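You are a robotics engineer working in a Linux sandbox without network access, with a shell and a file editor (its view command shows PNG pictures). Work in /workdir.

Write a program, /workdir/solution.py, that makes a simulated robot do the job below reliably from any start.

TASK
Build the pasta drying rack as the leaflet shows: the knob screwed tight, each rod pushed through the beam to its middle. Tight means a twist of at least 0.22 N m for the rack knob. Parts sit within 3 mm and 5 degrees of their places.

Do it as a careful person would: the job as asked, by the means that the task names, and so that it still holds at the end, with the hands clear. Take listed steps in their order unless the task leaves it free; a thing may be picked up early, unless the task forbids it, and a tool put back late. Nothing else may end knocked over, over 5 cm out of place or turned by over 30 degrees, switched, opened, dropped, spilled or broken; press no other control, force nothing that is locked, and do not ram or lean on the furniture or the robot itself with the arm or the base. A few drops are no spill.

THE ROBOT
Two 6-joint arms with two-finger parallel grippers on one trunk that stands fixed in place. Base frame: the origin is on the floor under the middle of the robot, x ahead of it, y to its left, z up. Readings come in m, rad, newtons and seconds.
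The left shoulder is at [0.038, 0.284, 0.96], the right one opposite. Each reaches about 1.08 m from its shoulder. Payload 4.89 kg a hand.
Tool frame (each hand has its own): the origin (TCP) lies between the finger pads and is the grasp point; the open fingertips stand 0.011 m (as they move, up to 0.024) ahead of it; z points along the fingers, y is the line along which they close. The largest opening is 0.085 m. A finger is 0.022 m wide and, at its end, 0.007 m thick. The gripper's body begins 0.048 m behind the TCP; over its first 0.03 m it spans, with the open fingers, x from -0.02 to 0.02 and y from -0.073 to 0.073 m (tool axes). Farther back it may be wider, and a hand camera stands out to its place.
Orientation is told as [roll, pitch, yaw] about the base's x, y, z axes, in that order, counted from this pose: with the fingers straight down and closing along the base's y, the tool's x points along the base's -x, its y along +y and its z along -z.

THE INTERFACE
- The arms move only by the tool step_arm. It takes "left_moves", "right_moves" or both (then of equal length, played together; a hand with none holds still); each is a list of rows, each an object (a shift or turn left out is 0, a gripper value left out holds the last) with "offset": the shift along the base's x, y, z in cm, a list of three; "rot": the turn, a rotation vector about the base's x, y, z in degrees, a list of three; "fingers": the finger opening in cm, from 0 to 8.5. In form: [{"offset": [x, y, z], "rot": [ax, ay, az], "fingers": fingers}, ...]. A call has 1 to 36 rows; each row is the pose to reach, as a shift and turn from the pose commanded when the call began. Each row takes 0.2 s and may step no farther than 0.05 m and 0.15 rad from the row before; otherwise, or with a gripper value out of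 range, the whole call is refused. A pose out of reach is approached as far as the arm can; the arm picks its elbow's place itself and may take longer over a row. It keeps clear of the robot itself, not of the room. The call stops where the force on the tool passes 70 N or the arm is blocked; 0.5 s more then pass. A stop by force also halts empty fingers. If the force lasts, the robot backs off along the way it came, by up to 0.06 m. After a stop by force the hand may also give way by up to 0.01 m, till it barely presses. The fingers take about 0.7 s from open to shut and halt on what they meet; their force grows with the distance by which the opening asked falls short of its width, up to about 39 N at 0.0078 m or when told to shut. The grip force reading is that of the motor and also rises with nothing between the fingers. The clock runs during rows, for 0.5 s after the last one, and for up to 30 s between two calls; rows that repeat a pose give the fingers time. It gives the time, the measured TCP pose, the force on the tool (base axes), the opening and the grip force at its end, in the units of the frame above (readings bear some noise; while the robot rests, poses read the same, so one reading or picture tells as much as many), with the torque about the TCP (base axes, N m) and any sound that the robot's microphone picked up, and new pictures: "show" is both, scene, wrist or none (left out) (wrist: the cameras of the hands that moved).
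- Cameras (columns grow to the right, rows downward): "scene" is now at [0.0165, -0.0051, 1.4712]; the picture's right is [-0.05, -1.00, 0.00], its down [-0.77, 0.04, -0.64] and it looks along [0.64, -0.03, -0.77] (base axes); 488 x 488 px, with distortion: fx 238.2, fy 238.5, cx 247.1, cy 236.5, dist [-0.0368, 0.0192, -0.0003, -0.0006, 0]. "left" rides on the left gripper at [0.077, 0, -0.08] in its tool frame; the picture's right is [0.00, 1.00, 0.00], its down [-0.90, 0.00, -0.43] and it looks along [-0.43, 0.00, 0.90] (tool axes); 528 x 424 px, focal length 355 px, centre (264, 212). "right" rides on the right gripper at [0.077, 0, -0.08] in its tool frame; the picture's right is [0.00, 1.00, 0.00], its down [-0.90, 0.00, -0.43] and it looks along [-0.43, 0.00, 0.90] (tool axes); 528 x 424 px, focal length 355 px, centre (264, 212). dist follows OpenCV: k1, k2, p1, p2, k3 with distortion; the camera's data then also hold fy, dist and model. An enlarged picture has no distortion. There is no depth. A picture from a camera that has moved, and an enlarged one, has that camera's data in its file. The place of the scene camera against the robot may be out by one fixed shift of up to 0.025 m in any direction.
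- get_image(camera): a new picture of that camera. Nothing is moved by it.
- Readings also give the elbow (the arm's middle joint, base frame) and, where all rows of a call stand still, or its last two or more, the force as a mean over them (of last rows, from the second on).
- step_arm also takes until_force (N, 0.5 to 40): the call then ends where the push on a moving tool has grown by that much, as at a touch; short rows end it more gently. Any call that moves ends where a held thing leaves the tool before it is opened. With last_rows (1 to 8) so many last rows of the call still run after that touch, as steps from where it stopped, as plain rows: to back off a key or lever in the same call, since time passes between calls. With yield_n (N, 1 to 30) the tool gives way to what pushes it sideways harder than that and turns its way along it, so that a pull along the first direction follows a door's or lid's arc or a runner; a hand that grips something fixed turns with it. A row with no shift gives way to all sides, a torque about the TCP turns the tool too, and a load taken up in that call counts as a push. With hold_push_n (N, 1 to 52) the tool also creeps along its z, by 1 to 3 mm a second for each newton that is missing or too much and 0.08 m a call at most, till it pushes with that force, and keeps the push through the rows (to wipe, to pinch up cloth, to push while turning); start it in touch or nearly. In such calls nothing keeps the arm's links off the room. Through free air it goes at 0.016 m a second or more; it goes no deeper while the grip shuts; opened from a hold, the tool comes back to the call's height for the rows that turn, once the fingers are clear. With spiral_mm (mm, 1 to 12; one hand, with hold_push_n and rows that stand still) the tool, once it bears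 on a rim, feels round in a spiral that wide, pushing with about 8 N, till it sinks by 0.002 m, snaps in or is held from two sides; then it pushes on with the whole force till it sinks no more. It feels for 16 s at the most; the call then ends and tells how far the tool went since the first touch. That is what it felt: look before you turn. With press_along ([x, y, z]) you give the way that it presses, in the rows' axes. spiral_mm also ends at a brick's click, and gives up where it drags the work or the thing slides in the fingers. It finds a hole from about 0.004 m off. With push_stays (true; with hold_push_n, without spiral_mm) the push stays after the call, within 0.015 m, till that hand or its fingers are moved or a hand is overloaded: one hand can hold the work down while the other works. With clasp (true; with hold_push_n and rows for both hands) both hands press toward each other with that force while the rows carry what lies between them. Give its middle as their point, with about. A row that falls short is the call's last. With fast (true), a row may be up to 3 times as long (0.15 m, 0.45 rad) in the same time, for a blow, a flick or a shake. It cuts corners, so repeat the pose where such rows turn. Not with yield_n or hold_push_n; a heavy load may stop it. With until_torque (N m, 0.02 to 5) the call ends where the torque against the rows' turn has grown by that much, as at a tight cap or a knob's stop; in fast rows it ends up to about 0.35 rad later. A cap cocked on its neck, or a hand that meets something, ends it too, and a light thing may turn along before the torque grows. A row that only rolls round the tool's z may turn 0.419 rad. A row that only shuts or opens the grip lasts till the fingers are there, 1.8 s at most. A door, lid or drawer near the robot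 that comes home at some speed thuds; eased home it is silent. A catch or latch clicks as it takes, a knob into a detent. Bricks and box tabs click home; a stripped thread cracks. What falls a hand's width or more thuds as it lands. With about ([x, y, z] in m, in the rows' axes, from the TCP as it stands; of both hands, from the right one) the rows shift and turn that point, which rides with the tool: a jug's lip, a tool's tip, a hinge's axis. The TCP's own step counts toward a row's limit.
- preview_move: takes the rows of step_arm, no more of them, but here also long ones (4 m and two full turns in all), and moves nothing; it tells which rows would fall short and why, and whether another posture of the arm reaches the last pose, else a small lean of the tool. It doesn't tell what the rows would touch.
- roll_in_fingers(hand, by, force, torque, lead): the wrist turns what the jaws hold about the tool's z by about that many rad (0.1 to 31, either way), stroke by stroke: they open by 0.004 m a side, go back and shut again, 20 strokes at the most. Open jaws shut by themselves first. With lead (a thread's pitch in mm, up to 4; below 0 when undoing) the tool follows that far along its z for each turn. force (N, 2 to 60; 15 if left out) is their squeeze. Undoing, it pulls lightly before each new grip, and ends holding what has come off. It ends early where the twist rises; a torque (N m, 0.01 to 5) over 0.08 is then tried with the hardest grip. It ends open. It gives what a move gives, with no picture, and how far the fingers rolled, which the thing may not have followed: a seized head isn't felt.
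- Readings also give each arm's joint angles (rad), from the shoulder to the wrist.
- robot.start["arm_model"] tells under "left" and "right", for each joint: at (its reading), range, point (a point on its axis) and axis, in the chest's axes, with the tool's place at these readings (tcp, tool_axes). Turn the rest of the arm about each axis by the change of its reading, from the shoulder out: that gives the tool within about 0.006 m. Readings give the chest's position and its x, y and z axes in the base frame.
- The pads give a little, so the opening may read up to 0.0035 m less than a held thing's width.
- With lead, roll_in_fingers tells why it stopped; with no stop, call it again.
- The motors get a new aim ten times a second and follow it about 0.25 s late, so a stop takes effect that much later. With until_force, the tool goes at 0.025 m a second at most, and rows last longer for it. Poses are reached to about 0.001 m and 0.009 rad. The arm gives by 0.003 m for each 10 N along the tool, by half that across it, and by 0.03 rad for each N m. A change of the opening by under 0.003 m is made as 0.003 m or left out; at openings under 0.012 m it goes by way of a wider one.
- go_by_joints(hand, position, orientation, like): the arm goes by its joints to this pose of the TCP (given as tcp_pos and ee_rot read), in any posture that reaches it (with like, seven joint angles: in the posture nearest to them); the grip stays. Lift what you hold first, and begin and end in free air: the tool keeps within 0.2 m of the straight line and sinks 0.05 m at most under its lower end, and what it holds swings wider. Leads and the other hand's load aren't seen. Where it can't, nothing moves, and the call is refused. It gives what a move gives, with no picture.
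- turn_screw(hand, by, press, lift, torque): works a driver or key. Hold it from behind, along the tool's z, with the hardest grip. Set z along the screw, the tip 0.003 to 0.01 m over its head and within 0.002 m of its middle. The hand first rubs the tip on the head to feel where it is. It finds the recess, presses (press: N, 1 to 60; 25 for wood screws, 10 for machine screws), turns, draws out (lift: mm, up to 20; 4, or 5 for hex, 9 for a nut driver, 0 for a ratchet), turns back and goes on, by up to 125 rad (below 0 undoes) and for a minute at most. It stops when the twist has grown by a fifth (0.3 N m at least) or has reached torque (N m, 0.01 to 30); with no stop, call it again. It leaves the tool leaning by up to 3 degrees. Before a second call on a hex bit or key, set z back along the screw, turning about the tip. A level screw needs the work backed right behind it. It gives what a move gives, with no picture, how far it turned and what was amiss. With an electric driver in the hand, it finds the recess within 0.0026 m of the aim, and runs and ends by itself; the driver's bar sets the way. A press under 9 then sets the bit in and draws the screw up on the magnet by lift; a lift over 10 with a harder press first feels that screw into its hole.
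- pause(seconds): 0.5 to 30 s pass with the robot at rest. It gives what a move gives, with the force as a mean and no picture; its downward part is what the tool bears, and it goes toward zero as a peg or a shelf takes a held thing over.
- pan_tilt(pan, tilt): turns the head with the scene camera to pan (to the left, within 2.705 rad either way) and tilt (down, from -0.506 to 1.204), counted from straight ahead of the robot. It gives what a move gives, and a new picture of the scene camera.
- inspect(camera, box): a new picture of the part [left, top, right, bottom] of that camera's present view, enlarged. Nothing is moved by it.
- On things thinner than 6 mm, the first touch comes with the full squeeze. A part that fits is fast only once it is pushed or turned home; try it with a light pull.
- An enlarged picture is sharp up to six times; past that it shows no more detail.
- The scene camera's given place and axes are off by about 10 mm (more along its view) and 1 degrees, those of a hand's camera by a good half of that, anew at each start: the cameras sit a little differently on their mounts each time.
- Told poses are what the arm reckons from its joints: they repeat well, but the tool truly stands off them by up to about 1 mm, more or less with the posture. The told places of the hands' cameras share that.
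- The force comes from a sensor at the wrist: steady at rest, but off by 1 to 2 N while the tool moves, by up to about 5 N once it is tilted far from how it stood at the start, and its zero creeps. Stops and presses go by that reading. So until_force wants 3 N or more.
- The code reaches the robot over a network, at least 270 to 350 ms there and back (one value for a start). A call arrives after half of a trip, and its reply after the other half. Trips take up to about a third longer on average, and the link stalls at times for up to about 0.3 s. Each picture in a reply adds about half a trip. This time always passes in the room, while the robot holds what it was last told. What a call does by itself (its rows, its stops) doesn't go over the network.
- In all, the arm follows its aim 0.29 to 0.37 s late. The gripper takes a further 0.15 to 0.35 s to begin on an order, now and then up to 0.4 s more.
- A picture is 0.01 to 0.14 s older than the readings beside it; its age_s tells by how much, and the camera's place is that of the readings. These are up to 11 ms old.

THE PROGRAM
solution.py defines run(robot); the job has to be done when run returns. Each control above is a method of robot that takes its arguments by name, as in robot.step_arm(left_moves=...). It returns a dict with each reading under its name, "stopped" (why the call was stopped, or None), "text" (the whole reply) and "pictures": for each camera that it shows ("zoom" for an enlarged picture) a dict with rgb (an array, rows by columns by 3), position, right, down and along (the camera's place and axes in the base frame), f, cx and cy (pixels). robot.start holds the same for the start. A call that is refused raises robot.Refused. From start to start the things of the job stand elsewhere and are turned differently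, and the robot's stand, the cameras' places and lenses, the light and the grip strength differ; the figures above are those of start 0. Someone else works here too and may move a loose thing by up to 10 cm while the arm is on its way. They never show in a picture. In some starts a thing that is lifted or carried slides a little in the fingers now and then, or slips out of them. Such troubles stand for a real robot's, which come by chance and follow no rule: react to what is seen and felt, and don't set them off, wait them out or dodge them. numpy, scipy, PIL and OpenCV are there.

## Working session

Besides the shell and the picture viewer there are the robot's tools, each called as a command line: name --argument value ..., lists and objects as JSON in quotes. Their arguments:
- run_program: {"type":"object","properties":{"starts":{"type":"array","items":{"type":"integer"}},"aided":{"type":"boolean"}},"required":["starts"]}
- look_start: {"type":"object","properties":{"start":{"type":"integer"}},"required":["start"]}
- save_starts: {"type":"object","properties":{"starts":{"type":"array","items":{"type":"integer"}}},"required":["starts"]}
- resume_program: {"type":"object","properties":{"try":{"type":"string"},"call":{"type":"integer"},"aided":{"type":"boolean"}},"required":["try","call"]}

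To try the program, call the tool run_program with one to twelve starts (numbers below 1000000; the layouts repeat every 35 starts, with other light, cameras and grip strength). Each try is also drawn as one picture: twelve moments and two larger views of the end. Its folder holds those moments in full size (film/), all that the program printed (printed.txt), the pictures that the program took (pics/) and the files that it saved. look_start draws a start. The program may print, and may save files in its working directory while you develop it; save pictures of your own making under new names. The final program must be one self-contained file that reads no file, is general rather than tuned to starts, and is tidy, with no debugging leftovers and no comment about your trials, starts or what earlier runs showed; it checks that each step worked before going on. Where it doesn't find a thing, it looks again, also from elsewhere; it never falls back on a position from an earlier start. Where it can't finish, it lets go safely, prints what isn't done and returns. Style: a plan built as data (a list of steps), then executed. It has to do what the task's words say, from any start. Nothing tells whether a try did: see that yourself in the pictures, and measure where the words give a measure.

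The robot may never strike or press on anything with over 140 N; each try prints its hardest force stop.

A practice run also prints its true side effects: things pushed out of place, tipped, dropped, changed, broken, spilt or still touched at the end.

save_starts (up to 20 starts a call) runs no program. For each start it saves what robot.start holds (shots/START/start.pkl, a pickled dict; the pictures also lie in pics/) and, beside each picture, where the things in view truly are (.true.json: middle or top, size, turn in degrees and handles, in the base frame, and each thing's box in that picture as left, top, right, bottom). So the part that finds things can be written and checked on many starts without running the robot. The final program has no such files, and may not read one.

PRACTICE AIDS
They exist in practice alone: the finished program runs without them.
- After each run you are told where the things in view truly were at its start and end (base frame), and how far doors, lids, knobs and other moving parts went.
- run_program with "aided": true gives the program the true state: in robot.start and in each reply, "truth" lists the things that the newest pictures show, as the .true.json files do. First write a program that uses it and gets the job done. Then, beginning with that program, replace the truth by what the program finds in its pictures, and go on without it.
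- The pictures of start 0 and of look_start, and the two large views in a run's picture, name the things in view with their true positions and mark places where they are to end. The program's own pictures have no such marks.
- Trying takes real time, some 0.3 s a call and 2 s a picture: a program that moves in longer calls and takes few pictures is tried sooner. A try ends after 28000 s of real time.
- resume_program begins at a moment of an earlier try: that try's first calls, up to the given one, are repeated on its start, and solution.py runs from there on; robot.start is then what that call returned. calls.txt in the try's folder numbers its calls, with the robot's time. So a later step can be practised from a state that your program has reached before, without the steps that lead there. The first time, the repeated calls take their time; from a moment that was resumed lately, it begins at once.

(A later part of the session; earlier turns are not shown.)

```bash
cd /workdir; cat dev/e_hand.py dev/f_find.py
```

```text
class Trouble(Exception):
    """Something didn't go as it should."""


class Thing:
    def __init__(self, kind, at):
        self.kind, self.pose = kind, at

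    @property
    def blocks(self):
        return placed(self.pose, self.kind.blocks)


def camera_pose(picture):
    axes = np.array([picture["right"], picture["down"], picture["along"]]).T
    return pose(picture["position"], Rotation.from_matrix(axes).as_matrix())


def steps_between(a, b, step):
    distance, angle = gap(a, b)
    count = int(max(distance / step, angle / min(6.0, 300 * step))) + 1
    return [between(a, b, (k + 1) / count) for k in range(count)]


class Hand:
    """One arm with its gripper and camera. Its poses count as the camera's told place has them."""

    def __init__(self, robot, readings, side):
        self.robot, self.readings, self.side = robot, readings, side
        self.arm = Arm(readings["arm_model"][side], readings["chest position"])
        self.mount, self.offset, self.aim = NOMINAL_MOUNT, np.eye(4), self.told
        self.held, self.grip = None, None

    def call(self, control, **arguments):
        reply = getattr(self.robot, control)(**arguments)
        self.readings.update(reply)
        return reply

    def read(self, name):
        return np.array(self.readings[f"{self.side}_{name}"])

    @property
    def told(self):
        return pose(self.read("tcp_pos"), Rotation.from_euler("xyz", self.read("ee_rot")).as_matrix()) @ DOWN

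    @property
    def tool(self):
        return self.told @ self.offset

    @property
    def target(self):
        return self.aim @ self.offset

    @property
    def opening(self):
        return float(np.clip(self.read("opening"), 0, OPEN))

    @property
    def angles(self):
        return self.read("joint angles")[self.arm.joints]

    def blocks(self):
        """Blocks round this arm, for the other one to keep away from."""
        tools, balls = self.arm.follow(self.angles[None])
        out = [Block(pose(ball[:3]), np.full(3, 0.055)) for ball in balls[0]]
        out += placed(tools[0], [block((-0.045, -0.045, -0.25), (0.1, 0.045, -0.07)), block((-0.02, -0.075, -0.08), (0.02, 0.075, -0.02)),
                                 block((-0.012, -self.opening / 2 - 0.02, -0.02), (0.012, self.opening / 2 + 0.02, 0.024))])
        return out + (placed(tools[0] @ self.grip, self.held.kind.blocks) if self.held else [])

    def room(self, angles, opening, blocks, load=None):
        """How far the arm, the hand and its load keep from the blocks at each row of joint angles."""
        tools, arm = self.arm.follow(angles)
        balls = hand_balls(opening) if load is None else np.vstack([hand_balls(opening), load])
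        hand = carried(tools, balls)
        apart = norm(hand[:, 5:, None, :3] - arm[:, None, :8, :3], axis=-1) - hand[:, 5:, None, 3]
        return np.minimum(clearance(np.concatenate([arm, hand], 1), blocks), apart.min((1, 2)) - 0.04)

    def fits(self, tools, opening, blocks, margin, load=None):
        """Which of these poses the hand reaches with room to spare."""
        angles, good = self.arm.solve(tools)
        if good.any():
            good[good] = self.room(angles[good], opening, blocks, load) > margin
        return good

    def play(self, tools, opening=None, **options):
        """Takes the tool through these poses, a row each. Returns why it stopped short, if it did."""
        for first in range(0, len(tools), 26):
            way = [tool @ inv(self.offset) for tool in tools[first:first + 26]]
            rows = [{"offset": (100 * (to[:3, 3] - self.aim[:3, 3])).tolist(),
                     "rot": np.degrees(rotvec(to @ inv(self.aim))).tolist()} for to in way]
            if opening is not None:
                rows[0]["fingers"] = 100 * opening
            stopped = self.call("step_arm", **{f"{self.side}_moves": rows}, **options)["stopped"]
            if stopped:
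                fine = [p for a, b in zip([self.aim] + way, way) for p in steps_between(a, b, 0.0002)]
                self.aim = min(fine, key=lambda p: norm(p[:3, 3] - self.read("tcp_pos")))
            else:
                self.aim = way[-1]
            distance, angle = gap(self.aim, self.told)
            if distance > 0.012 or angle > 4:
                self.aim, stopped = self.told, stopped or "fell short"
            if stopped:
                return stopped
        return None

    def straight(self, goal, step=0.02, rest=0, **options):
        return self.play(steps_between(self.target, goal, step) + [goal] * rest, **options)

    def travel(self, goal, blocks, opening=None):
        """Goes to a pose by a way that keeps clear of the blocks."""
        (end,), (reached,) = self.arm.solve([goal])
        if not reached:
            raise Trouble(f"the {self.side} arm doesn't reach there")
        load = fill(placed(self.grip, self.held.kind.blocks), 0.025) if self.held else None
        widest = max(self.opening, opening or 0)
        start = self.angles
        least = self.room(np.array([start, end]), widest, blocks, load) - 0.002
        if least[1] < 0:
            raise Trouble(f"there is no room for the {self.side} hand")

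        def spaced(a, b):
            return np.linspace(a, b, 2 + int(norm(b - a) / 0.02))

        def free(a, b):
            angles = spaced(a, b)
            needed = np.minimum(least[0] + 0.05 * norm(angles - start, axis=1), least[1] + 0.05 * norm(angles - end, axis=1))
            return (np.all((angles > self.arm.low - 0.07) & (angles < self.arm.high + 0.07))
                    and np.all(self.room(angles, widest, blocks, load) > np.minimum(needed, 0.03)))

        way = find_route(start, end, free)
        if way is None:
            raise Trouble(f"the {self.side} arm finds no way")
        rows = []
        for a, b in zip(way, way[1:]):
            tools = self.arm.follow(spaced(a, b))[0]
            spans = np.array([gap(p, q) for p, q in zip(tools, tools[1:])]) / (0.035, 6.0)
            count = int(spans.max() * len(spans)) + 1
            rows += [*self.arm.follow(np.linspace(a, b, count + 1)[1:])[0], tools[-1]]
        stopped = self.play(rows[:-2] + [goal] * 3, opening)
        if stopped:
            raise Trouble(f"the {self.side} arm was stopped on its way: {stopped}")

    def set_fingers(self, opening):
        self.call("step_arm", **{f"{self.side}_moves": [{"fingers": 100 * opening}]})

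    def settle(self, goal, point=(0, 0, 0), tolerance=0.00025):
        """Corrects the aim till the tool stands at the goal; most of all this point of its frame."""
        self.straight(goal, rest=2)
        for _ in range(4):
            miss = apply(goal, point) - apply(self.tool, point)
            if norm(miss) < tolerance:
                break
            self.play([pose(0.9 * miss) @ self.target] * 3)

    def picture(self, box=None):
        if box is None:
            return self.call("get_image", camera=self.side)["pictures"][self.side]
        return self.call("inspect", camera=self.side, box=[int(b) for b in box])["pictures"]["zoom"]

    def calibrate(self):
        """Finds how the camera sits on the hand, from pictures of the empty fingers."""
        shots = []
        for opening, close_up in ((0.06, False), (0.04, True), (0.025, True), (OPEN, False)):
            self.call("step_arm", **{f"{self.side}_moves": [{"fingers": 100 * opening}] * 7})
            if not shots:
                self.lens = self.picture()
            height, width = self.lens["rgb"].shape[:2]
            box = (width / 4, height / 2, 3 * width / 4, height) if close_up else None
            shots.append((self.picture(box) if shots else self.lens, self.opening))
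        self.mount, support = find_mount(shots)
        return support

    def look(self, points=None):
        """A view from the hand's camera; if points are given, enlarged to just hold them."""
        box = None
        if points is not None:
            whole = View(self.lens, self.tool @ self.mount)
            pixels = np.clip(whole.pixels(points), 0, whole.size)
            share = np.clip(np.max((pixels.max(0) - pixels.min(0) + 12) / whole.size), 0.2, 1)
            corner = np.clip((pixels.max(0) + pixels.min(0) - share * whole.size) / 2, 0, (1 - share) * whole.size)
            box = np.r_[corner, corner + share * whole.size] if share < 0.9 else None
        picture = self.picture(box)
        tool = camera_pose(picture) @ inv(NOMINAL_MOUNT)
        self.offset = inv(self.told) @ tool
        return View(picture, tool @ self.mount, tool, placed(tool, finger_screens(self.opening)))


# ---------------------------------------------------------------- finding things on the table

CELL = 0.003
GRID = np.stack(np.meshgrid(np.arange(0.45, 1.16, CELL), np.arange(-0.75, 0.75, CELL), indexing="ij"), -1)


def corners(blocks):
    return fill(blocks, 1.0)[:, :3]


def plan_view(views, height, known=()):
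    """How green each cell of the table's plan is at this height, most of all in the nearest view; NaN if unseen."""
    points = np.dstack([GRID, np.full(GRID.shape[:2], height)])
    total, weights = np.zeros((2, *GRID.shape[:2]))
    for view in views:
        red, green, blue = np.moveaxis(view.smooth, -1, 0)
        image = np.clip((green - np.maximum(red, blue)) / (green + red + 10), -0.01, 0.06)
        for screen in view.screens + list(known):
            box = corners([screen])
            if apply(inv(view.camera), box)[:, 2].min() > 0.005:
                cv2.fillConvexPoly(image, cv2.convexHull(np.round(view.pixels(box)).astype(np.int32)), np.nan)
        seen = cv2.remap(image, view.pixels(points).astype(np.float32), None, cv2.INTER_LINEAR, borderValue=np.nan)
        weight = np.isfinite(seen) * norm(points - view.camera[:3, 3], axis=2) ** -12
        total, weights = total + weight * np.nan_to_num(seen), weights + weight
    return (total / np.where(weights > 0, weights, np.nan)).astype(np.float32)


def table_edges(views, top):
    """The lines (normal and offset) that bound the green table top."""
    green = plan_view(views, top)
    patches = cv2.connectedComponents(cv2.erode((green > 0.015).astype(np.uint8), np.ones((3, 3))))[1]
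    sure = np.bincount(patches[green > 0.04], minlength=patches.max() + 1)
    sure[0] = 0
    return ConvexHull(GRID[(sure > 0.15 * sure.max())[patches]]).equations


def stencil(kind, yaw):
    """Weights that answer to the thing's footprint with bare table all round it."""
    half = int(norm(corners(kind.blocks)[:, :2], axis=1).max() / CELL) + 6
    cells = np.stack(np.meshgrid(*[CELL * np.arange(-half, half + 1)] * 2, indexing="ij"), -1) @ turn(Z, yaw)[:2, :2]
    if kind.period:
        out = np.min([np.max(np.abs(cells - b.frame[:2, 3]) - b.half[:2], -1) for b in kind.blocks], 0)
    else:
        out = norm(cells, axis=-1) - kind.width / 2
    inside, around = np.clip(0.5 - out / CELL, 0, 1), np.clip(2 - np.abs(out - 0.009) / CELL, 0, 1)
    return (inside / inside.sum() - around / around.sum()).astype(np.float32) / 2


def likely_places(kind, views, top, edges, known, count):
    """The poses at which the plan view looks most like the thing, and how much."""
    height = top + kind.level + kind.blocks[0].frame[2, 3] + 0.7 * kind.blocks[0].half[2]
    solid = np.nan_to_num(1 - 2 * np.clip(plan_view(views, height, known) / 0.05, 0, 1))
    on_table = np.max(GRID @ edges[:, :2].T + edges[:, 2], -1) < -0.015
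    solid *= on_table
    yaws = np.arange(0, kind.period or 1, 2.5 if kind is ROD else 4)
    answers = np.stack([cv2.filter2D(solid, -1, stencil(kind, yaw), borderType=cv2.BORDER_CONSTANT) for yaw in yaws])
    best = answers.max(0) * on_table
    for _ in range(count):
        cell = np.unravel_index(best.argmax(), best.shape)
        at = pose((*GRID[cell], top + kind.level)) @ turn(Z, yaws[answers[:, cell[0], cell[1]].argmax()])
        yield at, best[cell]
        local = (GRID - GRID[cell]) @ at[:2, :2]
        best[np.all(np.abs(local) < np.maximum(0.7 * kind.blocks[0].half[:2], 0.015), -1)] = 0


def find(kind, views, top, edges, known, count=1):
    """Up to so many poses at which the views show a thing of this kind."""
    views = [view.behind(known) for view in views]
    freedom = (0.01, 0.01, 0.01 if kind is ROD else 0, 0, 0, 3 if kind.period else 0)
    found = []
    for at, likeness in likely_places(kind, views, top, edges, known, count + 3):
        fitted = fit(kind.outline, views, at, freedom, 0.007)
        found.append((likeness * fitted.support, likeness, fitted))
    found.sort(key=lambda entry: -entry[0])
    return found
```

```bash
cd /workdir; cat dev/x_exp1.py
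```

```text
def truth_pose(name):
    t = DEV['truth'][name]; c = np.array(t['centre'])
    if name == 'rack post': return pose(c) @ turn(Z, t['yaw'] + 90) @ shift(x=-STUD_TOP / 2)
    return pose((c[0], c[1], 0.74)) @ turn(Z, t['yaw'])
TABLE = 0.74
class W: pass
def save(w, name):
    d = dict(calls=DEV['calls'], things={k: t.pose for k, t in w.things.items()}, readings={k: v for k, v in w.L.readings.items() if k not in ('pictures', 'truth')}, extra=w.extra, truth=DEV['truth'], rods=DEV['rods'],
             hands={h.side: dict(mount=h.mount, offset=h.offset, aim=h.aim, grip=h.grip, lens={**h.lens, 'rgb': np.zeros_like(h.lens['rgb'])}, held=next((k for k, t in w.things.items() if t is h.held), None)) for h in (w.L, w.R)})
    pickle.dump(d, open(f'ck_{name}.pkl', 'wb')); log('checkpoint', name, DEV['calls'])
KINDS = dict(base=BASE, post=POST, beam=BEAM, spacer=SPACER, knob=KNOB)
def start(robot):
    w = W(); w.extra = {}
    if STATE:
        d = pickle.loads(zlib.decompress(base64.b64decode(STATE))); DEV.update(calls=d['calls'], truth=d['truth'], rods=d['rods'])
        rd = d['readings']; w.extra = d['extra']
        w.things = {k: Thing(KINDS.get(k, ROD), p) for k, p in d['things'].items()}
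        w.L, w.R = Hand(robot, rd, 'left'), Hand(robot, rd, 'right')
        for h in (w.L, w.R):
            h.__dict__.update(d['hands'][h.side]); h.held = w.things.get(h.held)
        return w
    rd = dict(robot.start)
    for t in rd['truth']: DEV['truth'][t['name']] = t
    DEV['rods'] = [t for t in rd['truth'] if t['name'] == 'drying rod']
    w.L, w.R = Hand(robot, rd, 'left'), Hand(robot, rd, 'right')
    w.things = {k: Thing(KINDS[k], truth_pose(n)) for k, n in dict(base='pasta rack base', post='rack post', beam='rack beam', spacer='spacer ring', knob='rack knob').items()}
    for k, t in enumerate(DEV['rods']): w.things[f'rod{k}'] = Thing(ROD, pose(t['centre']) @ turn(Z, t['yaw'] + 90))
    return w
def obstacles(w, h, *without):
    o = w.R if h is w.L else w.L
    out = [block((0.55, -1, 0.6), (1.4, 1, TABLE)), block((1.13, -1, 0.6), (1.4, 1, 1.3))] + o.blocks()
    return out + [b for t in w.things.values() if t is not h.held and t is not o.held and t not in without for b in t.blocks]
def grasp_at(part, kind, x, z, pitch, yaw, floor):
    tool = part @ hand_pose((x, 0, z), yaw, pitch)
    balls = carried(tool, hand_balls(kind.width))
    return tool @ shift(z=(np.min(balls[:, 2] - balls[:, 3]) - floor) / -tool[2, 2])
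def corners(t, grow=0.008): return fill(placed(t.pose, t.kind.blocks, grow), 0.05)[:, :3]
def screens(w, v, *without):
    v.screens += [b for t in w.things.values() if t not in without for b in t.blocks]; return v
def locate(w, h, t, reach=0.004):
    v = screens(w, h.look(corners(t)), t)
    f = fit(t.kind.outline, [v], t.pose, (0.005, 0.005, 0.0005, 0.1, 0.1, 0 if t.kind in (SPACER, KNOB) else 2), reach)
    t.pose = f.pose; log('located', t.kind.name, P6(t.pose)); return f
def in_hand(w, h, reach=0.002):
    t = h.held; t.pose = h.tool @ h.grip
    v = h.look(corners(t, 0.004))
    f = fit(t.kind.outline, [v], h.grip, (0.002, 0.0003, 0.002, 0.3, 2, 0.3), reach, [v.tool])
    log('in hand', t.kind.name, P6(f.pose)); return f, v
def pick(w, h, t, x, z, pitch, yaw, floor, opening, hover=0.06):
    h.travel(grasp_at(t.pose, t.kind, x, z, pitch, yaw, floor) @ shift(z=-hover), obstacles(w, h), OPEN)
    locate(w, h, t)
    g = grasp_at(t.pose, t.kind, x, z, pitch, yaw, floor)
    h.straight(g @ shift(z=-0.035), opening=opening)
    s = h.straight(g, rest=2, until_force=6)
    log('grasp miss', P6(inv(g) @ h.tool), s)
    h.set_fingers(0)
    log('closed miss', P6(inv(g) @ h.tool))
    m = inv(t.pose) @ h.tool @ inv(inv(t.pose) @ g)
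    h.held, h.grip = t, inv(g) @ t.pose @ inv(twist([m[0, 3], 0, m[2, 3], 0, rotvec(m)[1], 0]))
    log('grip', P6(h.grip))
    in_hand(w, h)
def lift(w, h, dz): h.straight(shift(z=dz) @ h.target, 0.012)
def release(w, h, opening, back=0.06):
    t = h.held; t.pose = h.tool @ h.grip; h.held = h.grip = None
    h.set_fingers(opening); h.straight(h.target @ shift(z=-back))
def put(w, h, place, opening):
    t = h.held
    h.travel(shift(z=0.05) @ place @ inv(h.grip), obstacles(w, h))
    in_hand(w, h)
    h.straight(shift(z=0.008) @ place @ inv(h.grip))
    s = h.straight(shift(z=-0.004) @ place @ inv(h.grip), 0.002, until_force=4)
    log('put', s, P6(inv(place) @ h.tool @ h.grip))
    release(w, h, opening); t.pose = place
def stage1(w):
    L, R, T = w.L, w.R, w.things
    for h, sg in ((R, -1), (L, 1)):
        h.travel(hand_pose((0.70, sg * 0.5, 0.9), 0, 20), obstacles(w, h))
        log('mount', h.calibrate(), P6(inv(NOMINAL_MOUNT) @ h.mount))
    R.travel(hand_pose((0.55, -0.45, 1.0)), obstacles(w, R))
    save(w, 'cal')
def stage2(w):
    L, R, T = w.L, w.R, w.things
    pick(w, L, T['post'], 0.11, 0, 0, 0, TABLE + 0.003, 0.045)
    lift(w, L, 0.06)
    put(w, L, pose((0.93, 0.47, TABLE + 0.012)) @ turn(Z, -95), 0.045)
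    pick(w, L, T['base'], 0, 0.028, 0, 0, TABLE + 0.0225, OPEN)
    lift(w, L, 0.06)
    put(w, L, pose((0.74, -0.02, TABLE)) @ turn(Z, -50), OPEN)
    save(w, 'moved')
    pick(w, L, T['post'], 0.08, 0, 45, 0, TABLE + 0.003, 0.045)
    lift(w, L, 0.06)
    seat = T['base'].pose @ shift(z=BOSS_TOP) @ turn(Y, -90)
    L.travel(shift(z=0.03) @ seat @ inv(L.grip), obstacles(w, L))
    L.straight(shift(z=0.012) @ seat @ inv(L.grip), rest=3)
    f, v = in_hand(w, L)
    locate(w, L, T['base'])
    save(w, 'hover')
def stage3(w):
    L, R, T = w.L, w.R, w.things
    post, base = T['post'], T['base']
    def both():
        v = L.look()
        f = fit(POST.outline, [v], L.grip, (0.002, 0.0003, 0.002, 0.3, 2, 0.3), 0.002, [v.tool])
        v.screens += placed(v.tool @ f.pose, POST.blocks, 0.001)
        b = fit(BASE.outline, [v], base.pose, (0.003, 0.003, 0.002, 0.2, 0.2, 1), 0.002)
        log('foot in socket', P6(inv(b.pose) @ v.tool @ f.pose @ turn(Y, 90)))
        return f, b
    f, b = both(); L.grip, base.pose = f.pose, b.pose
    seat = lambda z: base.pose @ shift(z=z) @ turn(Y, -90) @ inv(L.grip)
    L.settle(seat(BOSS_TOP + 0.003), L.grip[:3, 3])
    both()
    s = L.straight(seat(0.0), 0.003, until_force=5)
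    log('foot', P6(inv(base.pose) @ L.tool @ L.grip @ turn(Y, 90)))
    both()
    for F in (8, 15):
        s = L.straight(shift(z=-0.015) @ L.target, 0.002, until_force=F)
        log('foot', P6(inv(base.pose) @ L.tool @ L.grip @ turn(Y, 90)))
    both()
    release(w, L, 0.06, 0.06)
    post.pose = base.pose @ shift(z=SOCKET_FLOOR) @ turn(Y, -90)
    locate(w, L, base)
    save(w, 'post')
def rack_top(n):
    def rack_outline(eye):
        # frame: middle of the post's top, x along the beam
        out, solid, z = [], [upright_block(0.0115, 0.0115, -0.2, -0.0005)], 0
        e = box_edges((-POST_HALF, -POST_HALF, -0.2), (POST_HALF, POST_HALF, 0), eye, 0.001); out.append(e[e[:, 2] > -0.03])
        if n >= 1:
            e = beam_outline(eye + NOTCH_DEPTH * Z) - np.r_[NOTCH_DEPTH * Z, 0, 0, 0]; out.append(e); z = BEAM_TOP - NOTCH_DEPTH
            solid.append(upright_block(0.139, 0.0125, -NOTCH_DEPTH + 0.0005, z - 0.0005))
        if n >= 2:
            out.append(spacer_outline(eye - z * Z) + np.r_[z * Z, 0, 0, 0]); z += SPACER_TOP
            solid.append(upright_block(0.0085, 0.0085, z - SPACER_TOP, z - 0.0005))
        out.append(flanks((z + 0.001) * Z, (STUD_TOP - POST_TOP - 0.001) * Z, STUD_RADIUS, eye, 0.0007))
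        out = np.vstack(out)
        return out[~hidden(out[:, :3], eye, solid + [upright_block(0.002, 0.002, 0, STUD_TOP - POST_TOP)])]
    return rack_outline
def sight(w, h, n, over):
    top = w.extra['top']; vs = []
    h.travel(over @ shift(0, 0.05, -0.005), obstacles(w, h))
    for side in (1, -1):
        h.straight(over @ shift(0, side * 0.05, 0), rest=3)
        if side == 1: h.grip = in_hand(w, h)[0].pose
        v = h.look(apply(top, fill([upright_block(0.025, 0.025, -0.015, 0.05)])[:, :3]))
        v.screens += placed(v.tool @ h.grip, h.held.kind.blocks, 0.001); vs.append(v)
        fit(rack_top(n), vs[-1:], top, (0.003, 0.003, 0.003, 0.2, 0.2, 1), 0.003)
    w.extra['top'] = fit(rack_top(n), vs, top, (0.003, 0.003, 0.003, 0.2, 0.2, 1), 0.003).pose
    log('top', P6(w.extra['top']), 'vs base', P6(inv(w.things['base'].pose) @ w.extra['top']))
    return w.extra['top']
def lower(w, h, seat, spin, dz):
    h.straight(seat @ shift(z=dz + 0.008) @ spin @ inv(h.grip))
    h.straight(seat @ shift(z=dz + 0.002) @ spin @ inv(h.grip), rest=2)
    log('above', P6(inv(seat @ spin) @ h.tool @ h.grip))
    h.straight(seat @ shift(z=-0.004) @ spin @ inv(h.grip), 0.003, until_force=5)
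    log('down', P6(inv(seat @ spin) @ h.tool @ h.grip))
def stage4(w):
    L, R, T = w.L, w.R, w.things
    beam, base = T['beam'], T['base']
    T['post'].pose = base.pose @ shift(z=SOCKET_FLOOR) @ turn(Y, -90)
    beam.pose = beam.pose @ turn(Z, 180)
    pick(w, L, beam, 0, 0.02, -10, 0, TABLE + 0.008, 0.045)
    lift(w, L, 0.06)
    w.extra['top'] = top = base.pose @ shift(z=SOCKET_FLOOR + POST_TOP)
    top = sight(w, L, 0, top @ shift(z=STUD_TOP - POST_TOP + 0.008) @ inv(L.grip))
    save(w, 'beamhover')
    lower(w, L, top @ shift(z=-NOTCH_DEPTH), np.eye(4), 0.048)
    L.straight(shift(z=-0.01) @ L.target, 0.002, until_force=12)
    log('pressed', P6(inv(top) @ L.tool @ L.grip))
    release(w, L, 0.05, 0.04)
    save(w, 'beam')
    t = T['spacer']; t.pose = pose(t.pose[:3, 3]) @ turn(Z, -20)
    pick(w, L, t, 0, 0.004, 0, 0, TABLE + 0.001, 0.04)
    lift(w, L, 0.06)
    top = sight(w, L, 1, top @ shift(z=STUD_TOP - POST_TOP + 0.015) @ turn(Z, 30) @ inv(L.grip))
    lower(w, L, top @ shift(z=0.024), turn(Z, 30), 0.018)
    release(w, L, 0.05, 0.04)
    save(w, 'spacer')
    t = T['knob']; t.pose = pose(t.pose[:3, 3]) @ turn(Z, -20)
    pick(w, L, t, 0, 0.016, 0, 0, TABLE + 0.006, 0.05)
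    lift(w, L, 0.06)
    top = sight(w, L, 2, top @ shift(z=STUD_TOP - POST_TOP + 0.015) @ turn(Z, 30) @ inv(L.grip))
    lower(w, L, top @ shift(z=0.032), turn(Z, 30), 0.010)
    save(w, 'knobon')
def tr(n): t = DEV['truth'].get(n); log('truth', n, t and {k: v for k, v in t.items() if k not in ('box', 'name', 'size')})
def stage5(w):
    L, R, T = w.L, w.R, w.things
    for k in range(3):
        r = L.call('roll_in_fingers', hand='left', by=25, lead=1.0, torque=0.3, force=15)
        log(r['text']); log('tool', P6(L.tool)); L.aim = L.told
        v = L.look(); tr('rack knob'); tr('pasta rack base'); tr('rack beam')
        if 'twist' in r['text'] or r['stopped']: break
    L.held = L.grip = None
    T['knob'].pose = w.extra['top'] @ shift(z=0.032)
    L.straight(shift(z=0.035) @ L.target, opening=0.06)
    L.look()
    save(w, 'tight')
def rod_pick(w, k, roll=0):
    R, t = w.R, w.things[f'rod{k}']
    t.pose = t.pose @ turn(X, roll)
    pick(w, R, t, -0.042, 0, -25, 0, TABLE + 0.0078, 0.028)
    lift(w, R, 0.05)
    return t
def rod_aim(w, y):
    R, beam = w.R, w.things['beam']
    seat = lambda x: beam.pose @ shift(y, 0, HOLE_HEIGHT) @ turn(Z, -90) @ shift(x=x) @ inv(R.grip)
    R.travel(shift(z=0.11) @ seat(-0.04), obstacles(w, R))
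    v = R.look()
    f = fit(ROD.outline, [v], R.grip, (0.002, 0.0003, 0.002, 0, 2, 0.3), 0.002, [v.tool]); R.grip = f.pose
    v.screens += placed(v.tool @ R.grip, ROD.blocks, 0.001) + w.things['knob'].blocks
    beam.pose = fit(BEAM.outline, [v], beam.pose, (0.005, 0.005, 0.002, 0.5, 0.5, 2), 0.005).pose
    log('beam', P6(beam.pose))
    R.straight(shift(z=0.06) @ seat(-0.16)); R.straight(seat(-0.16)); R.straight(seat(-0.143), rest=2)
    hole = beam.pose @ shift(y, 0, HOLE_HEIGHT) @ turn(Z, -90)
    v = R.look(apply(hole, fill([block((-0.04, -0.015, -0.015), (0, 0.015, 0.015))])[:, :3]))
    log('rod', P6(inv(hole) @ R.tool @ R.grip))
    fit(ROD.outline, [v], R.grip, (0.002, 0.0003, 0.002, 0, 2, 0.3), 0.001, [v.tool])
    fit(BEAM.outline, [v], beam.pose, (0.001, 0.001, 0.001, 0.1, 0.1, 0.1), 0.001)
    return seat, hole
def stage6(w):
    L, R, T = w.L, w.R, w.things
    L.straight(shift(z=-0.035) @ L.target, rest=1); L.set_fingers(0)
    L.play([L.target] * 5, hold_push_n=15)
    L.aim = L.told
    a0 = L.told
    for tq in (0.15, 0.3):
        L.play([L.target @ turn(Z, 1.5 * k) for k in range(1, 15)], hold_push_n=15, until_torque=tq)
        L.aim = L.told
        log('turned', P6(inv(a0) @ L.told)); L.call('pause', seconds=0.5)
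    L.set_fingers(0.06); L.straight(shift(z=0.035) @ L.target); L.look(); tr('rack knob'); tr('pasta rack base'); tr('rack beam')
    T['base'].pose = truth_pose('pasta rack base'); T['post'].pose = T['base'].pose @ shift(z=SOCKET_FLOOR) @ turn(Y, -90)
    T['beam'].pose = shift(z=0.235) @ truth_pose('rack beam') @ turn(Z, 0)
    if T['beam'].pose[0, 1] > 0: T['beam'].pose = T['beam'].pose @ turn(Z, 180)
    L.travel(hand_pose((0.6, 0.4, 1.0)), obstacles(w, L))
    t = rod_pick(w, 0)
    seat, hole = rod_aim(w, 0.04)
    save(w, 'rodaim')
    for x in (-0.131, -0.125, -0.115, -0.10, -0.07, -0.04, -0.02, -0.01, 0):
        s = R.straight(seat(x), 0.004, until_force=3)
        log('rod', P6(inv(hole) @ R.tool @ R.grip))
        if s: break
    R.look(); tr('pasta rack base'); tr('rack beam')

def rod_aim(w, y):
    R, beam = w.R, w.things['beam']
    hole = lambda: beam.pose @ shift(y, 0, HOLE_HEIGHT) @ turn(Z, -90)
    seat = lambda x, z=0: hole() @ shift(x, 0, z) @ inv(R.grip)
    R.travel(seat(-0.04, 0.11), obstacles(w, R))
    v = R.look()
    f = fit(ROD.outline, [v], R.grip, (0.002, 0.0003, 0.002, 0, 2, 0.3), 0.002, [v.tool]); R.grip = f.pose
    sc = list(v.screens); v.screens += placed(v.tool @ R.grip, ROD.blocks, 0.001) + w.things['knob'].blocks
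    beam.pose = fit(BEAM.outline, [v], beam.pose, (0.005, 0.005, 0.002, 0.5, 0.5, 2), 0.005).pose
    v.screens = sc
    log('beam', P6(beam.pose))
    R.straight(seat(-0.16, 0.06)); R.straight(seat(-0.16, -0.009)); R.straight(seat(-0.143, -0.009), rest=2)
    u = R.look(apply(hole(), fill([block((-0.04, -0.015, -0.015), (0, 0.015, 0.015))])[:, :3]))
    R.grip = fit(ROD.outline, [v, u], R.grip, (0.001, 0.0003, 0.001, 0, 1, 0.3), 0.001, [v.tool, u.tool]).pose
    u.screens += placed(u.tool @ R.grip, ROD.blocks, 0.0005)
    beam.pose = fit(BEAM.outline, [u], beam.pose, (0.002, 0, 0.002, 0, 0, 0), 0.002).pose
    R.straight(seat(-0.143)); R.straight(seat(-0.136), rest=2)
    log('tip', P6(inv(hole()) @ R.tool @ R.grip @ shift(x=ROD_HALF)))
    return seat, hole()
def stage7(w):
    L, R, T = w.L, w.R, w.things
    T['base'].pose = truth_pose('pasta rack base'); T['post'].pose = T['base'].pose @ shift(z=SOCKET_FLOOR) @ turn(Y, -90)
    T['beam'].pose = shift(z=0.235) @ truth_pose('rack beam')
    L.travel(hand_pose((0.6, 0.4, 1.0)), obstacles(w, L))
    t = rod_pick(w, 0)
    seat, hole = rod_aim(w, 0.04)
    save(w, 'rodaim')
    for x in (-0.131, -0.127, -0.123, -0.115, -0.10, -0.07, -0.04, -0.02, -0.01, 0):
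        s = R.straight(seat(x), 0.004, until_force=3)
        R.call('pause', seconds=0.5)
        log('tip', P6(inv(hole) @ R.tool @ R.grip @ shift(x=ROD_HALF)), R.read('mean force'))
        if x in (-0.127, -0.115, -0.07) or s or x == 0:
            R.look(); tr('pasta rack base'); tr('rack beam')
        if s or norm(np.array(DEV['truth']['rack beam']['centre'][:2]) - T['beam'].pose[:2, 3]) > 0.006: break
def stage8(w):
    L, R, T = w.L, w.R, w.things
    L.straight(shift(z=-0.035) @ L.target, rest=1); L.set_fingers(0)
    a0 = L.told
    def go(deg, push):
        L.call('step_arm', left_moves=[{'rot': [0, 0, -deg]}] * 3, hold_push_n=push)
        log('angle %.1f' % np.degrees(rotvec(inv(a0) @ L.told))[2], 'Mz', L.read('torque')[2], 'F', L.read('wrist_force'))
        return L.read('torque')[2]
    for d in [0] + [-1.5] * 6 + [-4] * 5 + [-7] * 3: go(d, 15)
    for k in range(45):
        m = go(6 if k < 4 else 2, 15)
        if abs(m) > 0.36: break
    for k in range(5): go(1.5, 1)
    L.aim = L.told; L.set_fingers(0.06); L.look(); tr('rack knob'); tr('pasta rack base'); tr('rack beam')
```

```bash
cd /workdir/dev; for f in x_log.py x_survey.py x_run.py b.sh build.py dry.py devlib.py pm.py t_find.py t_lay.py t_reach2.py; do echo "#### $f"; cat $f; done
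```

```text
#### x_log.py


# ---- dev harness
import pickle, base64, zlib, time, os
np.set_printoptions(precision=4, suppress=True, linewidth=200)
STATE = None
DEV = dict(calls=0, pics=0, truth={}, rods=[])
def log(*a):
    with open('log.txt', 'a') as f: print(f"[{DEV['calls']}]", *a, file=f)
def P6(T):
    return 'mm %s deg %s' % (np.round(T[:3, 3] * 1000, 2), np.round(np.degrees(rotvec(T)), 2))
_call = Hand.call
def call(self, control, **kw):
    r = _call(self, control, **kw)
    DEV['calls'] += 1
    for t in r.get('truth') or []: DEV['truth'][t['name']] = t
    rods = [t for t in r.get('truth') or [] if t['name'] == 'drying rod']
    if rods: DEV['rods'] = rods
    if control not in ('get_image', 'inspect'):
        opts = {k: (len(v) if 'moves' in k else v) for k, v in kw.items()}
        extra = [l for l in r['text'].split('\n') if not l.startswith(('left_', 'right_', 'clock', 'chest', 'head', 'truth', 'left joints', 'right joints', 'stopped'))]
        log('   ', control, opts, 't', r.get('clock'), 'at', self.read('tcp_pos'), 'F', self.read('wrist_force'), 'M', self.read('torque'), 'o', self.read('opening'), self.read('grip_force'), (r['stopped'] or '')[:75], *extra)
    return r
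Hand.call = call
def draw(view, outline, frame, img, col, scale):
    for p in visible_outline(view, outline, frame)[1]:
        cv2.circle(img, tuple(int(k) for k in np.round(((p + 0.5) * scale - 0.5) * 8)), 6, col, -1, cv2.LINE_AA, 3)
_fit = fit
def fit(outline, views, guess, freedom, reach=0.003, carriers=None, centre=None):
    f = _fit(outline, views, guess, freedom, reach, carriers, centre)
    v = views[-1]; o = outline[-1] if isinstance(outline, list) else outline; c = carriers[-1] if carriers else np.eye(4)
    img = cv2.resize(v.rgb.clip(0, 255).astype(np.uint8), None, fx=1.5, fy=1.5, interpolation=cv2.INTER_CUBIC)
    draw(v, o, c @ guess, img, (0, 255, 255), 1.5); draw(v, o, c @ f.pose, img, (255, 0, 255), 1.5)
    DEV['pics'] += 1
    name = f"f{DEV['calls']:03d}_{DEV['pics']:03d}_{o.__name__[:-8]}"
    cv2.imwrite(name + '.jpg', img[..., ::-1])
    log('  fit', name, 'support %.2f' % f.support, f.count, 'moved', P6(inv(guess) @ f.pose))
    return f
_look = Hand.look
def look(self, points=None):
    v = _look(self, points)
    pickle.dump(dict(rgb=v.rgb.astype(np.uint8), f=v.f, cx=v.centre[0] + 0.5, cy=v.centre[1] + 0.5, camera=v.camera, tool=v.tool, opening=self.opening,
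                     side=self.side, grip=self.grip, truth=dict(DEV['truth'])), open(f"v{DEV['calls']:03d}.pkl", 'wb'))
    return v
Hand.look = look
#### x_survey.py
def run(robot):
    w = W(); w.things = {}
    rd = dict(robot.start)
    w.L, w.R = L, R = Hand(robot, rd, 'left'), Hand(robot, rd, 'right')
    def obs(h):
        o = R if h is L else L
        return [block((0.5, -1, 0.6), (1.4, 1, 0.8)), block((1.13, -1, 0.6), (1.4, 1, 1.3))] + o.blocks()
    for h, sg in ((R, -1), (L, 1)):
        h.travel(hand_pose((0.70, sg * 0.5, 0.9), 0, 20), obs(h))
        s = h.calibrate()
        log('mount', s, P6(inv(NOMINAL_MOUNT) @ h.mount)); print('%.2f' % s, end=' ')
    for h, sg in ((R, -1), (L, 1)):
        for at, yaw in (((0.76, sg * 0.33, 1.14), 0), ((0.72, sg * 0.03, 1.14), 0)):
            h.travel(hand_pose(at, yaw), obs(h)); h.look()
        h.travel(hand_pose((0.5, sg * 0.55, 1.1)), obs(h))
#### x_run.py
def run(robot):
    w = start(robot)
    stage8(w)
#### b.sh
cd /workdir/dev; python build.py a_geom.py b_vision.py c_parts.py d_arm.py e_hand.py x_log.py x_exp1.py x_run.py --state ../runs/$1; python -c "import pickle;print(pickle.load(open('../runs/$1','rb'))['calls'])"; date
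#### build.py
"""usage: build.py out files... [--state ckpt]"""
import sys,base64,zlib
args=sys.argv[1:]
state=None
if '--state' in args:
    k=args.index('--state'); state=args[k+1]; args=args[:k]+args[k+2:]
s=''.join(open('/workdir/dev/'+f).read() for f in args)
if state: s+='\nSTATE=%r\n'%base64.b64encode(zlib.compress(open(state,'rb').read())).decode()
open('/workdir/solution.py','w').write(s)
compile(s,'solution.py','exec')
#### dry.py
"""Runs solution.py against a perfect kinematic robot without pictures."""
import sys,os,pickle,zlib,base64,numpy as np,cv2
from scipy.spatial.transform import Rotation
os.makedirs('/tmp/dry',exist_ok=True); os.chdir('/tmp/dry'); open('log.txt','w').close()
G={'__name__':'sol'}; exec(compile(open('/workdir/solution.py').read(),'solution.py','exec'),G)
globals().update({k:v for k,v in G.items() if not k.startswith('__')})
class Fake:
    class Refused(Exception): pass
    def __init__(s,rd):
        s.start=rd; s.rd=dict(rd); s.arm={h:Arm(rd['arm_model'][h],rd['chest position']) for h in('left','right')}
        s.T={h:pose(rd[h+'_tcp_pos'],Rotation.from_euler('xyz',rd[h+'_ee_rot']).as_matrix())@DOWN for h in s.arm}
    def reply(s,**k):
        for h,T in s.T.items():
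            s.rd[h+'_tcp_pos']=T[:3,3].tolist(); s.rd[h+'_ee_rot']=Rotation.from_matrix((T@DOWN)[:3,:3]).as_euler('xyz').tolist()
            s.rd[h+'_joint angles']=np.insert(s.arm[h].solve([T])[0][0],2,0).tolist()
        return {**s.rd,'stopped':None,'text':'',**k}
    def step_arm(s,**kw):
        for h in s.T:
            T0=s.T[h]; assert len(kw.get(h+'_moves',[]))<=36
            for r in kw.get(h+'_moves',[]):
                T=pose(T0[:3,3]+np.array(r.get('offset',[0,0,0]))/100,cv2.Rodrigues(np.radians(r.get('rot',[0.,0,0])))[0]@T0[:3,:3])
                d,a=gap(T,s.T[h]); assert d<0.05 and a<8.59,(d,a)
                q,ok=s.arm[h].solve([T])
                if not ok[0]: print('OUT OF REACH',h,T[:3,3],q,DEV['calls'])
                s.T[h]=T
                if 'fingers' in r: s.rd[h+'_opening']=max(r['fingers']/100,0.024 if r['fingers']==0 else 0)
        return s.reply()
    def pause(s,**kw): return s.reply(**{'left_mean force':[0,0,0],'right_mean force':[0,0,0]})
    def roll_in_fingers(s,**kw): return s.reply()
    def pic(s,h):
        C=s.T[h]@NOMINAL_MOUNT
        return dict(rgb=np.zeros((424,528,3),np.uint8),f=355,cx=264,cy=212,position=C[:3,3],right=C[:3,0],down=C[:3,1],along=C[:3,2])
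    def get_image(s,camera): return dict(pictures={camera:s.pic(camera)},text='',stopped=None)
    def inspect(s,camera,box): return dict(pictures={'zoom':s.pic(camera)},text='',stopped=None)
G['_fit']=lambda o,v,guess,*a:Fit(guess,1.0,100)
d=pickle.loads(zlib.decompress(base64.b64decode(G['STATE'])))
G['run'](Fake(d['readings'])); print('dry run done',DEV['calls'])
#### devlib.py
import pickle,glob,json
from a_geom import *
np.set_printoptions(precision=4,suppress=True,linewidth=170)
def load(f): return pickle.load(open(f,'rb'))
def told_cam(P): 
    A=np.array([P['right'],P['down'],P['along']]).T
    return pose(P['position'],Rotation.from_matrix(A).as_matrix())
def told_tool(last,h): return pose(last[h+'_tcp_pos'],Rotation.from_euler('xyz',last[h+'_ee_rot']).as_matrix())@DOWN
exec(open('/workdir/dev/b_vision.py').read())
exec(open('/workdir/dev/c_parts.py').read())
NOM=shift(0.077,0,-0.0795)@turn(Y,-25.45)@turn(Z,90)
def draw(view,outline,frame,scale=2,img=None,col=(255,0,255)):
    if img is None: img=cv2.resize(view.rgb.clip(0,255).astype(np.uint8),None,fx=scale,fy=scale,interpolation=cv2.INTER_CUBIC)
    pts,px,n=visible_outline(view,outline,frame)
    for p in px: cv2.circle(img,tuple(np.round(((p+0.5)*scale-0.5)*8).astype(int)),6,col,-1,cv2.LINE_AA,3)
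    return img
def show(ims,cols=2,name='/workdir/pics/m.png'):
    h=max(i.shape[0] for i in ims); w=max(i.shape[1] for i in ims)
    M=np.zeros((h*((len(ims)+cols-1)//cols),w*cols,3),np.uint8)
    for k,i in enumerate(ims): M[(k//cols)*h:(k//cols)*h+i.shape[0],(k%cols)*w:(k%cols)*w+i.shape[1]]=i
    cv2.imwrite(name,M[...,::-1])
def fingers(op):
    return [block((-0.016,s*(op/2-0.005),-0.04),(0.016,s*(op/2+0.03),0.028)) for s in(1,-1)]
def lv(f):
    d=load(f); v=View(d,d['camera'],d['tool'],placed(d['tool'],finger_screens(d['opening']))); v.d=d; return v
def crop(img,box,s):
    return cv2.resize(img[box[1]:box[3],box[0]:box[2]],None,fx=s,fy=s,interpolation=cv2.INTER_CUBIC)
from scipy.optimize import least_squares
def fit_dims(make,p0,psig,groups,reaches=(6,4,2.5,1.5)):
    """groups: (views, pose, freedom(mm,deg)); make(p)-> outline with a fixed number of points for a given eye"""
    p0=np.array(p0,float); n=len(p0)
    sig=np.r_[psig,np.concatenate([np.maximum(np.array(g[2])*[1e-3,1e-3,1e-3,.01745,.01745,.01745],1e-7) for g in groups])]
    x0=np.r_[p0,np.zeros(6*len(groups))]; x=x0.copy()
    for reach in reaches:
        ms=[]
        for gi,(views,F,_) in enumerate(groups):
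            Fx=F@twist(x[n+6*gi:n+6*gi+6])
            for v in views:
                eye=apply(inv(Fx),v.camera[:3,3]); E,sel=make(x[:n],eye)
                sel=sel&v.sees(apply(Fx,E[:,:3]))
                m=match(v,lambda e:E[sel],Fx,reach*max(1,v.f/700)); assert len(m.points)==sel.sum()
                ms.append((gi,v,eye,sel,m))
        def r(x):
            out=[]
            for gi,v,eye,sel,m in ms:
                E=make(x[:n],eye)[0][sel]
                out.append(m.weights*np.sum((v.pixels(E[:,:3],groups[gi][1]@twist(x[n+6*gi:n+6*gi+6]))-m.targets)*m.normals,1))
            return np.concatenate(out+[(x-x0)/sig])
        s=least_squares(r,x,x_scale=sig,loss='soft_l1',f_scale=0.4,max_nfev=10); x=s.x
    print('median',np.median(abs(s.fun[:-len(x)])),'params mm',x[:n]*1000)
    for gi in range(len(groups)): print('  group',gi,x[n+6*gi:n+6*gi+3]*1000,np.degrees(x[n+6*gi+3:n+6*gi+6]))
    return x[:n],[g[1]@twist(x[n+6*gi:n+6*gi+6]) for gi,g in enumerate(groups)]
def ln(a,b,N):
    a=np.array(a,float);b=np.array(b,float); t=np.linspace(0,1,N)[:,None]; return np.hstack([a+t*(b-a),np.tile((b-a)/norm(b-a),(N,1))])
def fl(a,b,r,eye,N):
    E=flanks(a,b,r,eye,1.0); return np.vstack([ln(E[0,:3],E[1,:3],N),ln(E[2,:3],E[3,:3],N)])
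#### pm.py
import sys,pickle
from PIL import Image, ImageDraw
out=sys.argv[1]; cols=int(sys.argv[2]); sc=float(sys.argv[3]); fs=sys.argv[4:]
ims=[Image.fromarray(pickle.load(open(f,'rb'))['pic']['rgb']) if f.endswith('pkl') else Image.open(f).convert('RGB') for f in fs]
ims=[i.resize((int(i.size[0]*sc),int(i.size[1]*sc)),Image.LANCZOS) for i in ims]
w=max(i.size[0] for i in ims); h=max(i.size[1] for i in ims)
M=Image.new('RGB',(w*cols,h*((len(ims)+cols-1)//cols)))
for k,i in enumerate(ims):
    ImageDraw.Draw(i).text((2,2),fs[k].split('/')[-1],fill=(255,0,255))
    M.paste(i,((k%cols)*w,(k//cols)*h))
M.save(out)
#### t_find.py
import sys,time
from devlib import *
exec(open('f_find.py').read())
def views(st): return [lv(f) for f in sorted(glob.glob(f'../runs/01[67]_start{st}/v*.pkl'))]
NAMES={BASE.name:'pasta rack base',POST.name:'rack post',BEAM.name:'rack beam',SPACER.name:'spacer ring',KNOB.name:'rack knob',ROD.name:'drying rod',REST.name:'rod rest'}
def truth(st,vs):
    T=json.load(open(f'../shots/{st}/pics/000_scene.true.json'))['things']
    have={t['name'] for t in T}
    return T+[t for n,t in vs[-1].d['truth'].items() if n not in have]
def err(kind,P,T):
    c=apply(P,[STUD_TOP/2,0,0]) if kind is POST else P[:3,3]
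    ts=[t for t in T if t['name']==NAMES[kind.name]]
    if not ts: return '?'
    t=min(ts,key=lambda t:norm(c[:2]-t['centre'][:2]))
    yaw=t['yaw']+(90 if t['tilt']==90 else 0)
    return '%.1f/%.1f'%(1000*norm(c[:2]-t['centre'][:2]),wrap(heading(P[:3,0])-yaw,kind.period) if kind.period else 0)+(' z%.0f'%(1000*(c[2]-0.74)) if kind is ROD else '')
if __name__=='__main__':
  for st in map(int,sys.argv[1:]):
    vs=views(st); T=truth(st,vs); t0=time.time()
    vs=[vs[0],vs[2],vs[3]]
    edges=table_edges(vs,0.74); known=[]
    out=[]
    for kind in (BASE,REST,BEAM,POST,ROD,KNOB,SPACER):
        n=6 if kind is ROD else 1
        F=find(kind,vs,0.74,edges,known[:2]+known[6:] if kind is ROD else known,n)
        for f in F[:n]: known+=placed(f[2].pose,kind.blocks,0.005)
        w=F[n-1]; x=F[n]
        out.append('%s %s L%.2f S%.2f|%.2f %.2f'%(kind.name[:5],err(kind,w[2].pose,T),w[1],w[2].support,x[1],x[2].support))
    print(st,' ; '.join(out),'%.0fs'%(time.time()-t0),flush=True)
#### t_lay.py
from devlib import *
ims=[]
for st in range(20):
    T=json.load(open(f'../shots/{st}/pics/000_scene.true.json'))['things']
    im=np.full((330,400,3),255,np.uint8)
    def P(p): return (int(200-p[1]*330),int(330-(p[0]-0.45)*330))
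    for x in (0.6,0.7,0.8,0.9,1.0): cv2.line(im,P((x,-.6)),P((x,.6)),(220,220,220))
    cv2.line(im,P((.5,0)),P((1.3,0)),(220,220,220))
    for t in T:
        n=t['name']; c=np.array(t['centre']); s=t['size']; yaw=t['yaw']
        if t['tilt']==90: s=[s[2],s[0]]; yaw+=90
        if n=='leaflet': continue
        F=pose(c)@turn(Z,yaw)
        pts=apply(F,[[s[0]/2*a,s[1]/2*b,0] for a,b in((1,1),(1,-1),(-1,-1),(-1,1))])
        cv2.polylines(im,[np.array([P(p) for p in pts])],True,{'rack knob':(120,50,0),'spacer ring':(0,0,255),'rack post':(255,0,0),'rack beam':(0,160,0)}.get(n,(0,0,0)))
    cv2.putText(im,str(st),(5,60),0,1,(0,0,0),2)
    ims.append(im[40:300])
show(ims,4)
#### t_reach2.py
from devlib import *
exec(open('d_arm.py').read()); exec(open('e_hand.py').read())
d=load('../shots/0/start.pkl')
L=Hand(None,d,'left'); R=Hand(None,d,'right')
print(L.arm.points,L.arm.axes,L.arm.low,L.arm.high,R.arm.low,R.arm.high,sep='\n')
xs=np.arange(0.5,1.25,0.005)
def maxx(h,f):
    ok=h.arm.solve(np.array([f(x) for x in xs]))[1]
    return '%.3f'%xs[ok].max() if ok.any() else ' --- '
ys=(-0.1,-0.05,0,0.05,0.1,0.15,0.2,0.3,0.4)
print('y',ys)
for z in (0.76,1.03,1.06,1.12,1.16,1.2):
  for p in (0,-10,-20,-35):
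    print('L z',z,'p',p,*[maxx(L,lambda x:hand_pose((x,y,z),heading((x-0.06,y-0.42)),p)) for y in ys])
for p in (-25,-35,-45):
  for dz in (0,0.11):
    print('R rod p',p,dz,*[maxx(R,lambda x:pose((x,y,0.992+dz))@turn(Z,heading((x-0.06,y+0.42)))@hand_pose((-0.042,0.12,0),0,p)) for y in ys])
for st in range(20):
    d=load(f'../shots/{st}/start.pkl'); print(st,d['chest position'],np.round(d['left_tcp_pos'],2),np.round(d['right_tcp_pos'],2),np.round(d['left_ee_rot'],2),np.round(d['right_ee_rot'],2))
```

```bash
cd /workdir; ls runs; ls runs/016_start0 runs/016_start0/pics shots/0 shots/0/pics; cat shots/0/pics/000_scene.true.json | head -80
```

```text
002_start0
003_start0
004_start0
005_start0
006_start0
007_start0
007_start11
007_start18
007_start9
008_start0
009_start0
010_start0
011_start0
012_start0
013_start0
014_start0
015_start0
016_start0
016_start1
016_start2
016_start3
016_start4
016_start5
016_start6
016_start7
016_start8
016_start9
017_start10
017_start11
017_start12
017_start13
017_start14
017_start15
017_start16
017_start17
017_start18
017_start19
runs/016_start0:
calls.txt
f009_001_.jpg
f009_002_.jpg
f018_003_.jpg
f018_004_.jpg
film
film.png
log.txt
pics
printed.txt
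solution.py
v020.pkl
v022.pkl
v025.pkl
v027.pkl

runs/016_start0/pics:
000_left.json
000_left.png
000_right.json
000_right.png
000_scene.json
000_scene.png
004_right.json
004_right.png
006_zoom.json
006_zoom.png
009_zoom.json
009_zoom.png
011_right.json
011_right.png
015_left.json
015_left.png
018_zoom.json
018_zoom.png
020_zoom.json
020_zoom.png
023_left.json
023_left.png
025_right.json
025_right.png
028_right.json
028_right.png
032_left.json
032_left.png
035_left.json
035_left.png

shots/0:
pics
start.pkl

shots/0/pics:
000_left.json
000_left.png
000_left.true.json
000_right.json
000_right.png
000_right.true.json
000_scene.json
000_scene.png
000_scene.true.json
{"time_s": 0.0, "things": [{"name": "pasta rack base", "centre": [0.76, -0.092, 0.758], "size": [0.19, 0.19, 0.036], "yaw": -21.0, "tilt": 0, "foot_top_z": [0.74, 0.776], "box": [233, 184, 287, 225]}, {"name": "rack post", "centre": [0.839, 0.074, 0.752], "size": [0.024, 0.024, 0.277], "yaw": -92.0, "tilt": 90, "foot_top_z": [0.74, 0.764], "box": [218, 173, 227, 216]}, {"name": "rack beam", "centre": [0.704, 0.268, 0.755], "size": [0.28, 0.026, 0.03], "yaw": 105.0, "tilt": 0, "foot_top_z": [0.74, 0.77], "box": [141, 203, 210, 227]}, {"name": "spacer ring", "centre": [0.847, 0.205, 0.744], "size": [0.024, 0.024, 0.009], "yaw": -158.0, "tilt": 0, "foot_top_z": [0.74, 0.749], "box": [192, 191, 198, 196]}, {"name": "drying rod", "centre": [0.841, -0.351, 0.757], "size": [0.01, 0.01, 0.24], "yaw": -25.0, "tilt": 90, "foot_top_z": [0.751, 0.763], "box": [290, 181, 342, 195]}, {"name": "drying rod", "centre": [0.878, -0.368, 0.757], "size": [0.01, 0.01, 0.24], "yaw": -25.0, "tilt": 90, "foot_top_z": [0.751, 0.763], "box": [293, 176, 343, 190]}, {"name": "drying rod", "centre": [0.914, -0.385, 0.757], "size": [0.01, 0.01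, 0.24], "yaw": -25.0, "tilt": 90, "foot_top_z": [0.751, 0.763], "box": [294, 172, 343, 184]}, {"name": "drying rod", "centre": [0.95, -0.402, 0.757], "size": [0.01, 0.01, 0.24], "yaw": -25.0, "tilt": 90, "foot_top_z": [0.751, 0.763], "box": [297, 167, 341, 179]}, {"name": "drying rod", "centre": [0.986, -0.419, 0.757], "size": [0.01, 0.01, 0.24], "yaw": -25.0, "tilt": 90, "foot_top_z": [0.751, 0.763], "box": [298, 162, 340, 174]}, {"name": "drying rod", "centre": [1.022, -0.436, 0.757], "size": [0.01, 0.01, 0.24], "yaw": -25.0, "tilt": 90, "foot_top_z": [0.751, 0.763], "box": [301, 158, 342, 169]}, {"name": "rack knob", "centre": [0.796, 0.165, 0.753], "size": [0.034, 0.034, 0.027], "yaw": -165.0, "tilt": 0, "foot_top_z": [0.74, 0.767], "box": [198, 195, 207, 204]}]}
```

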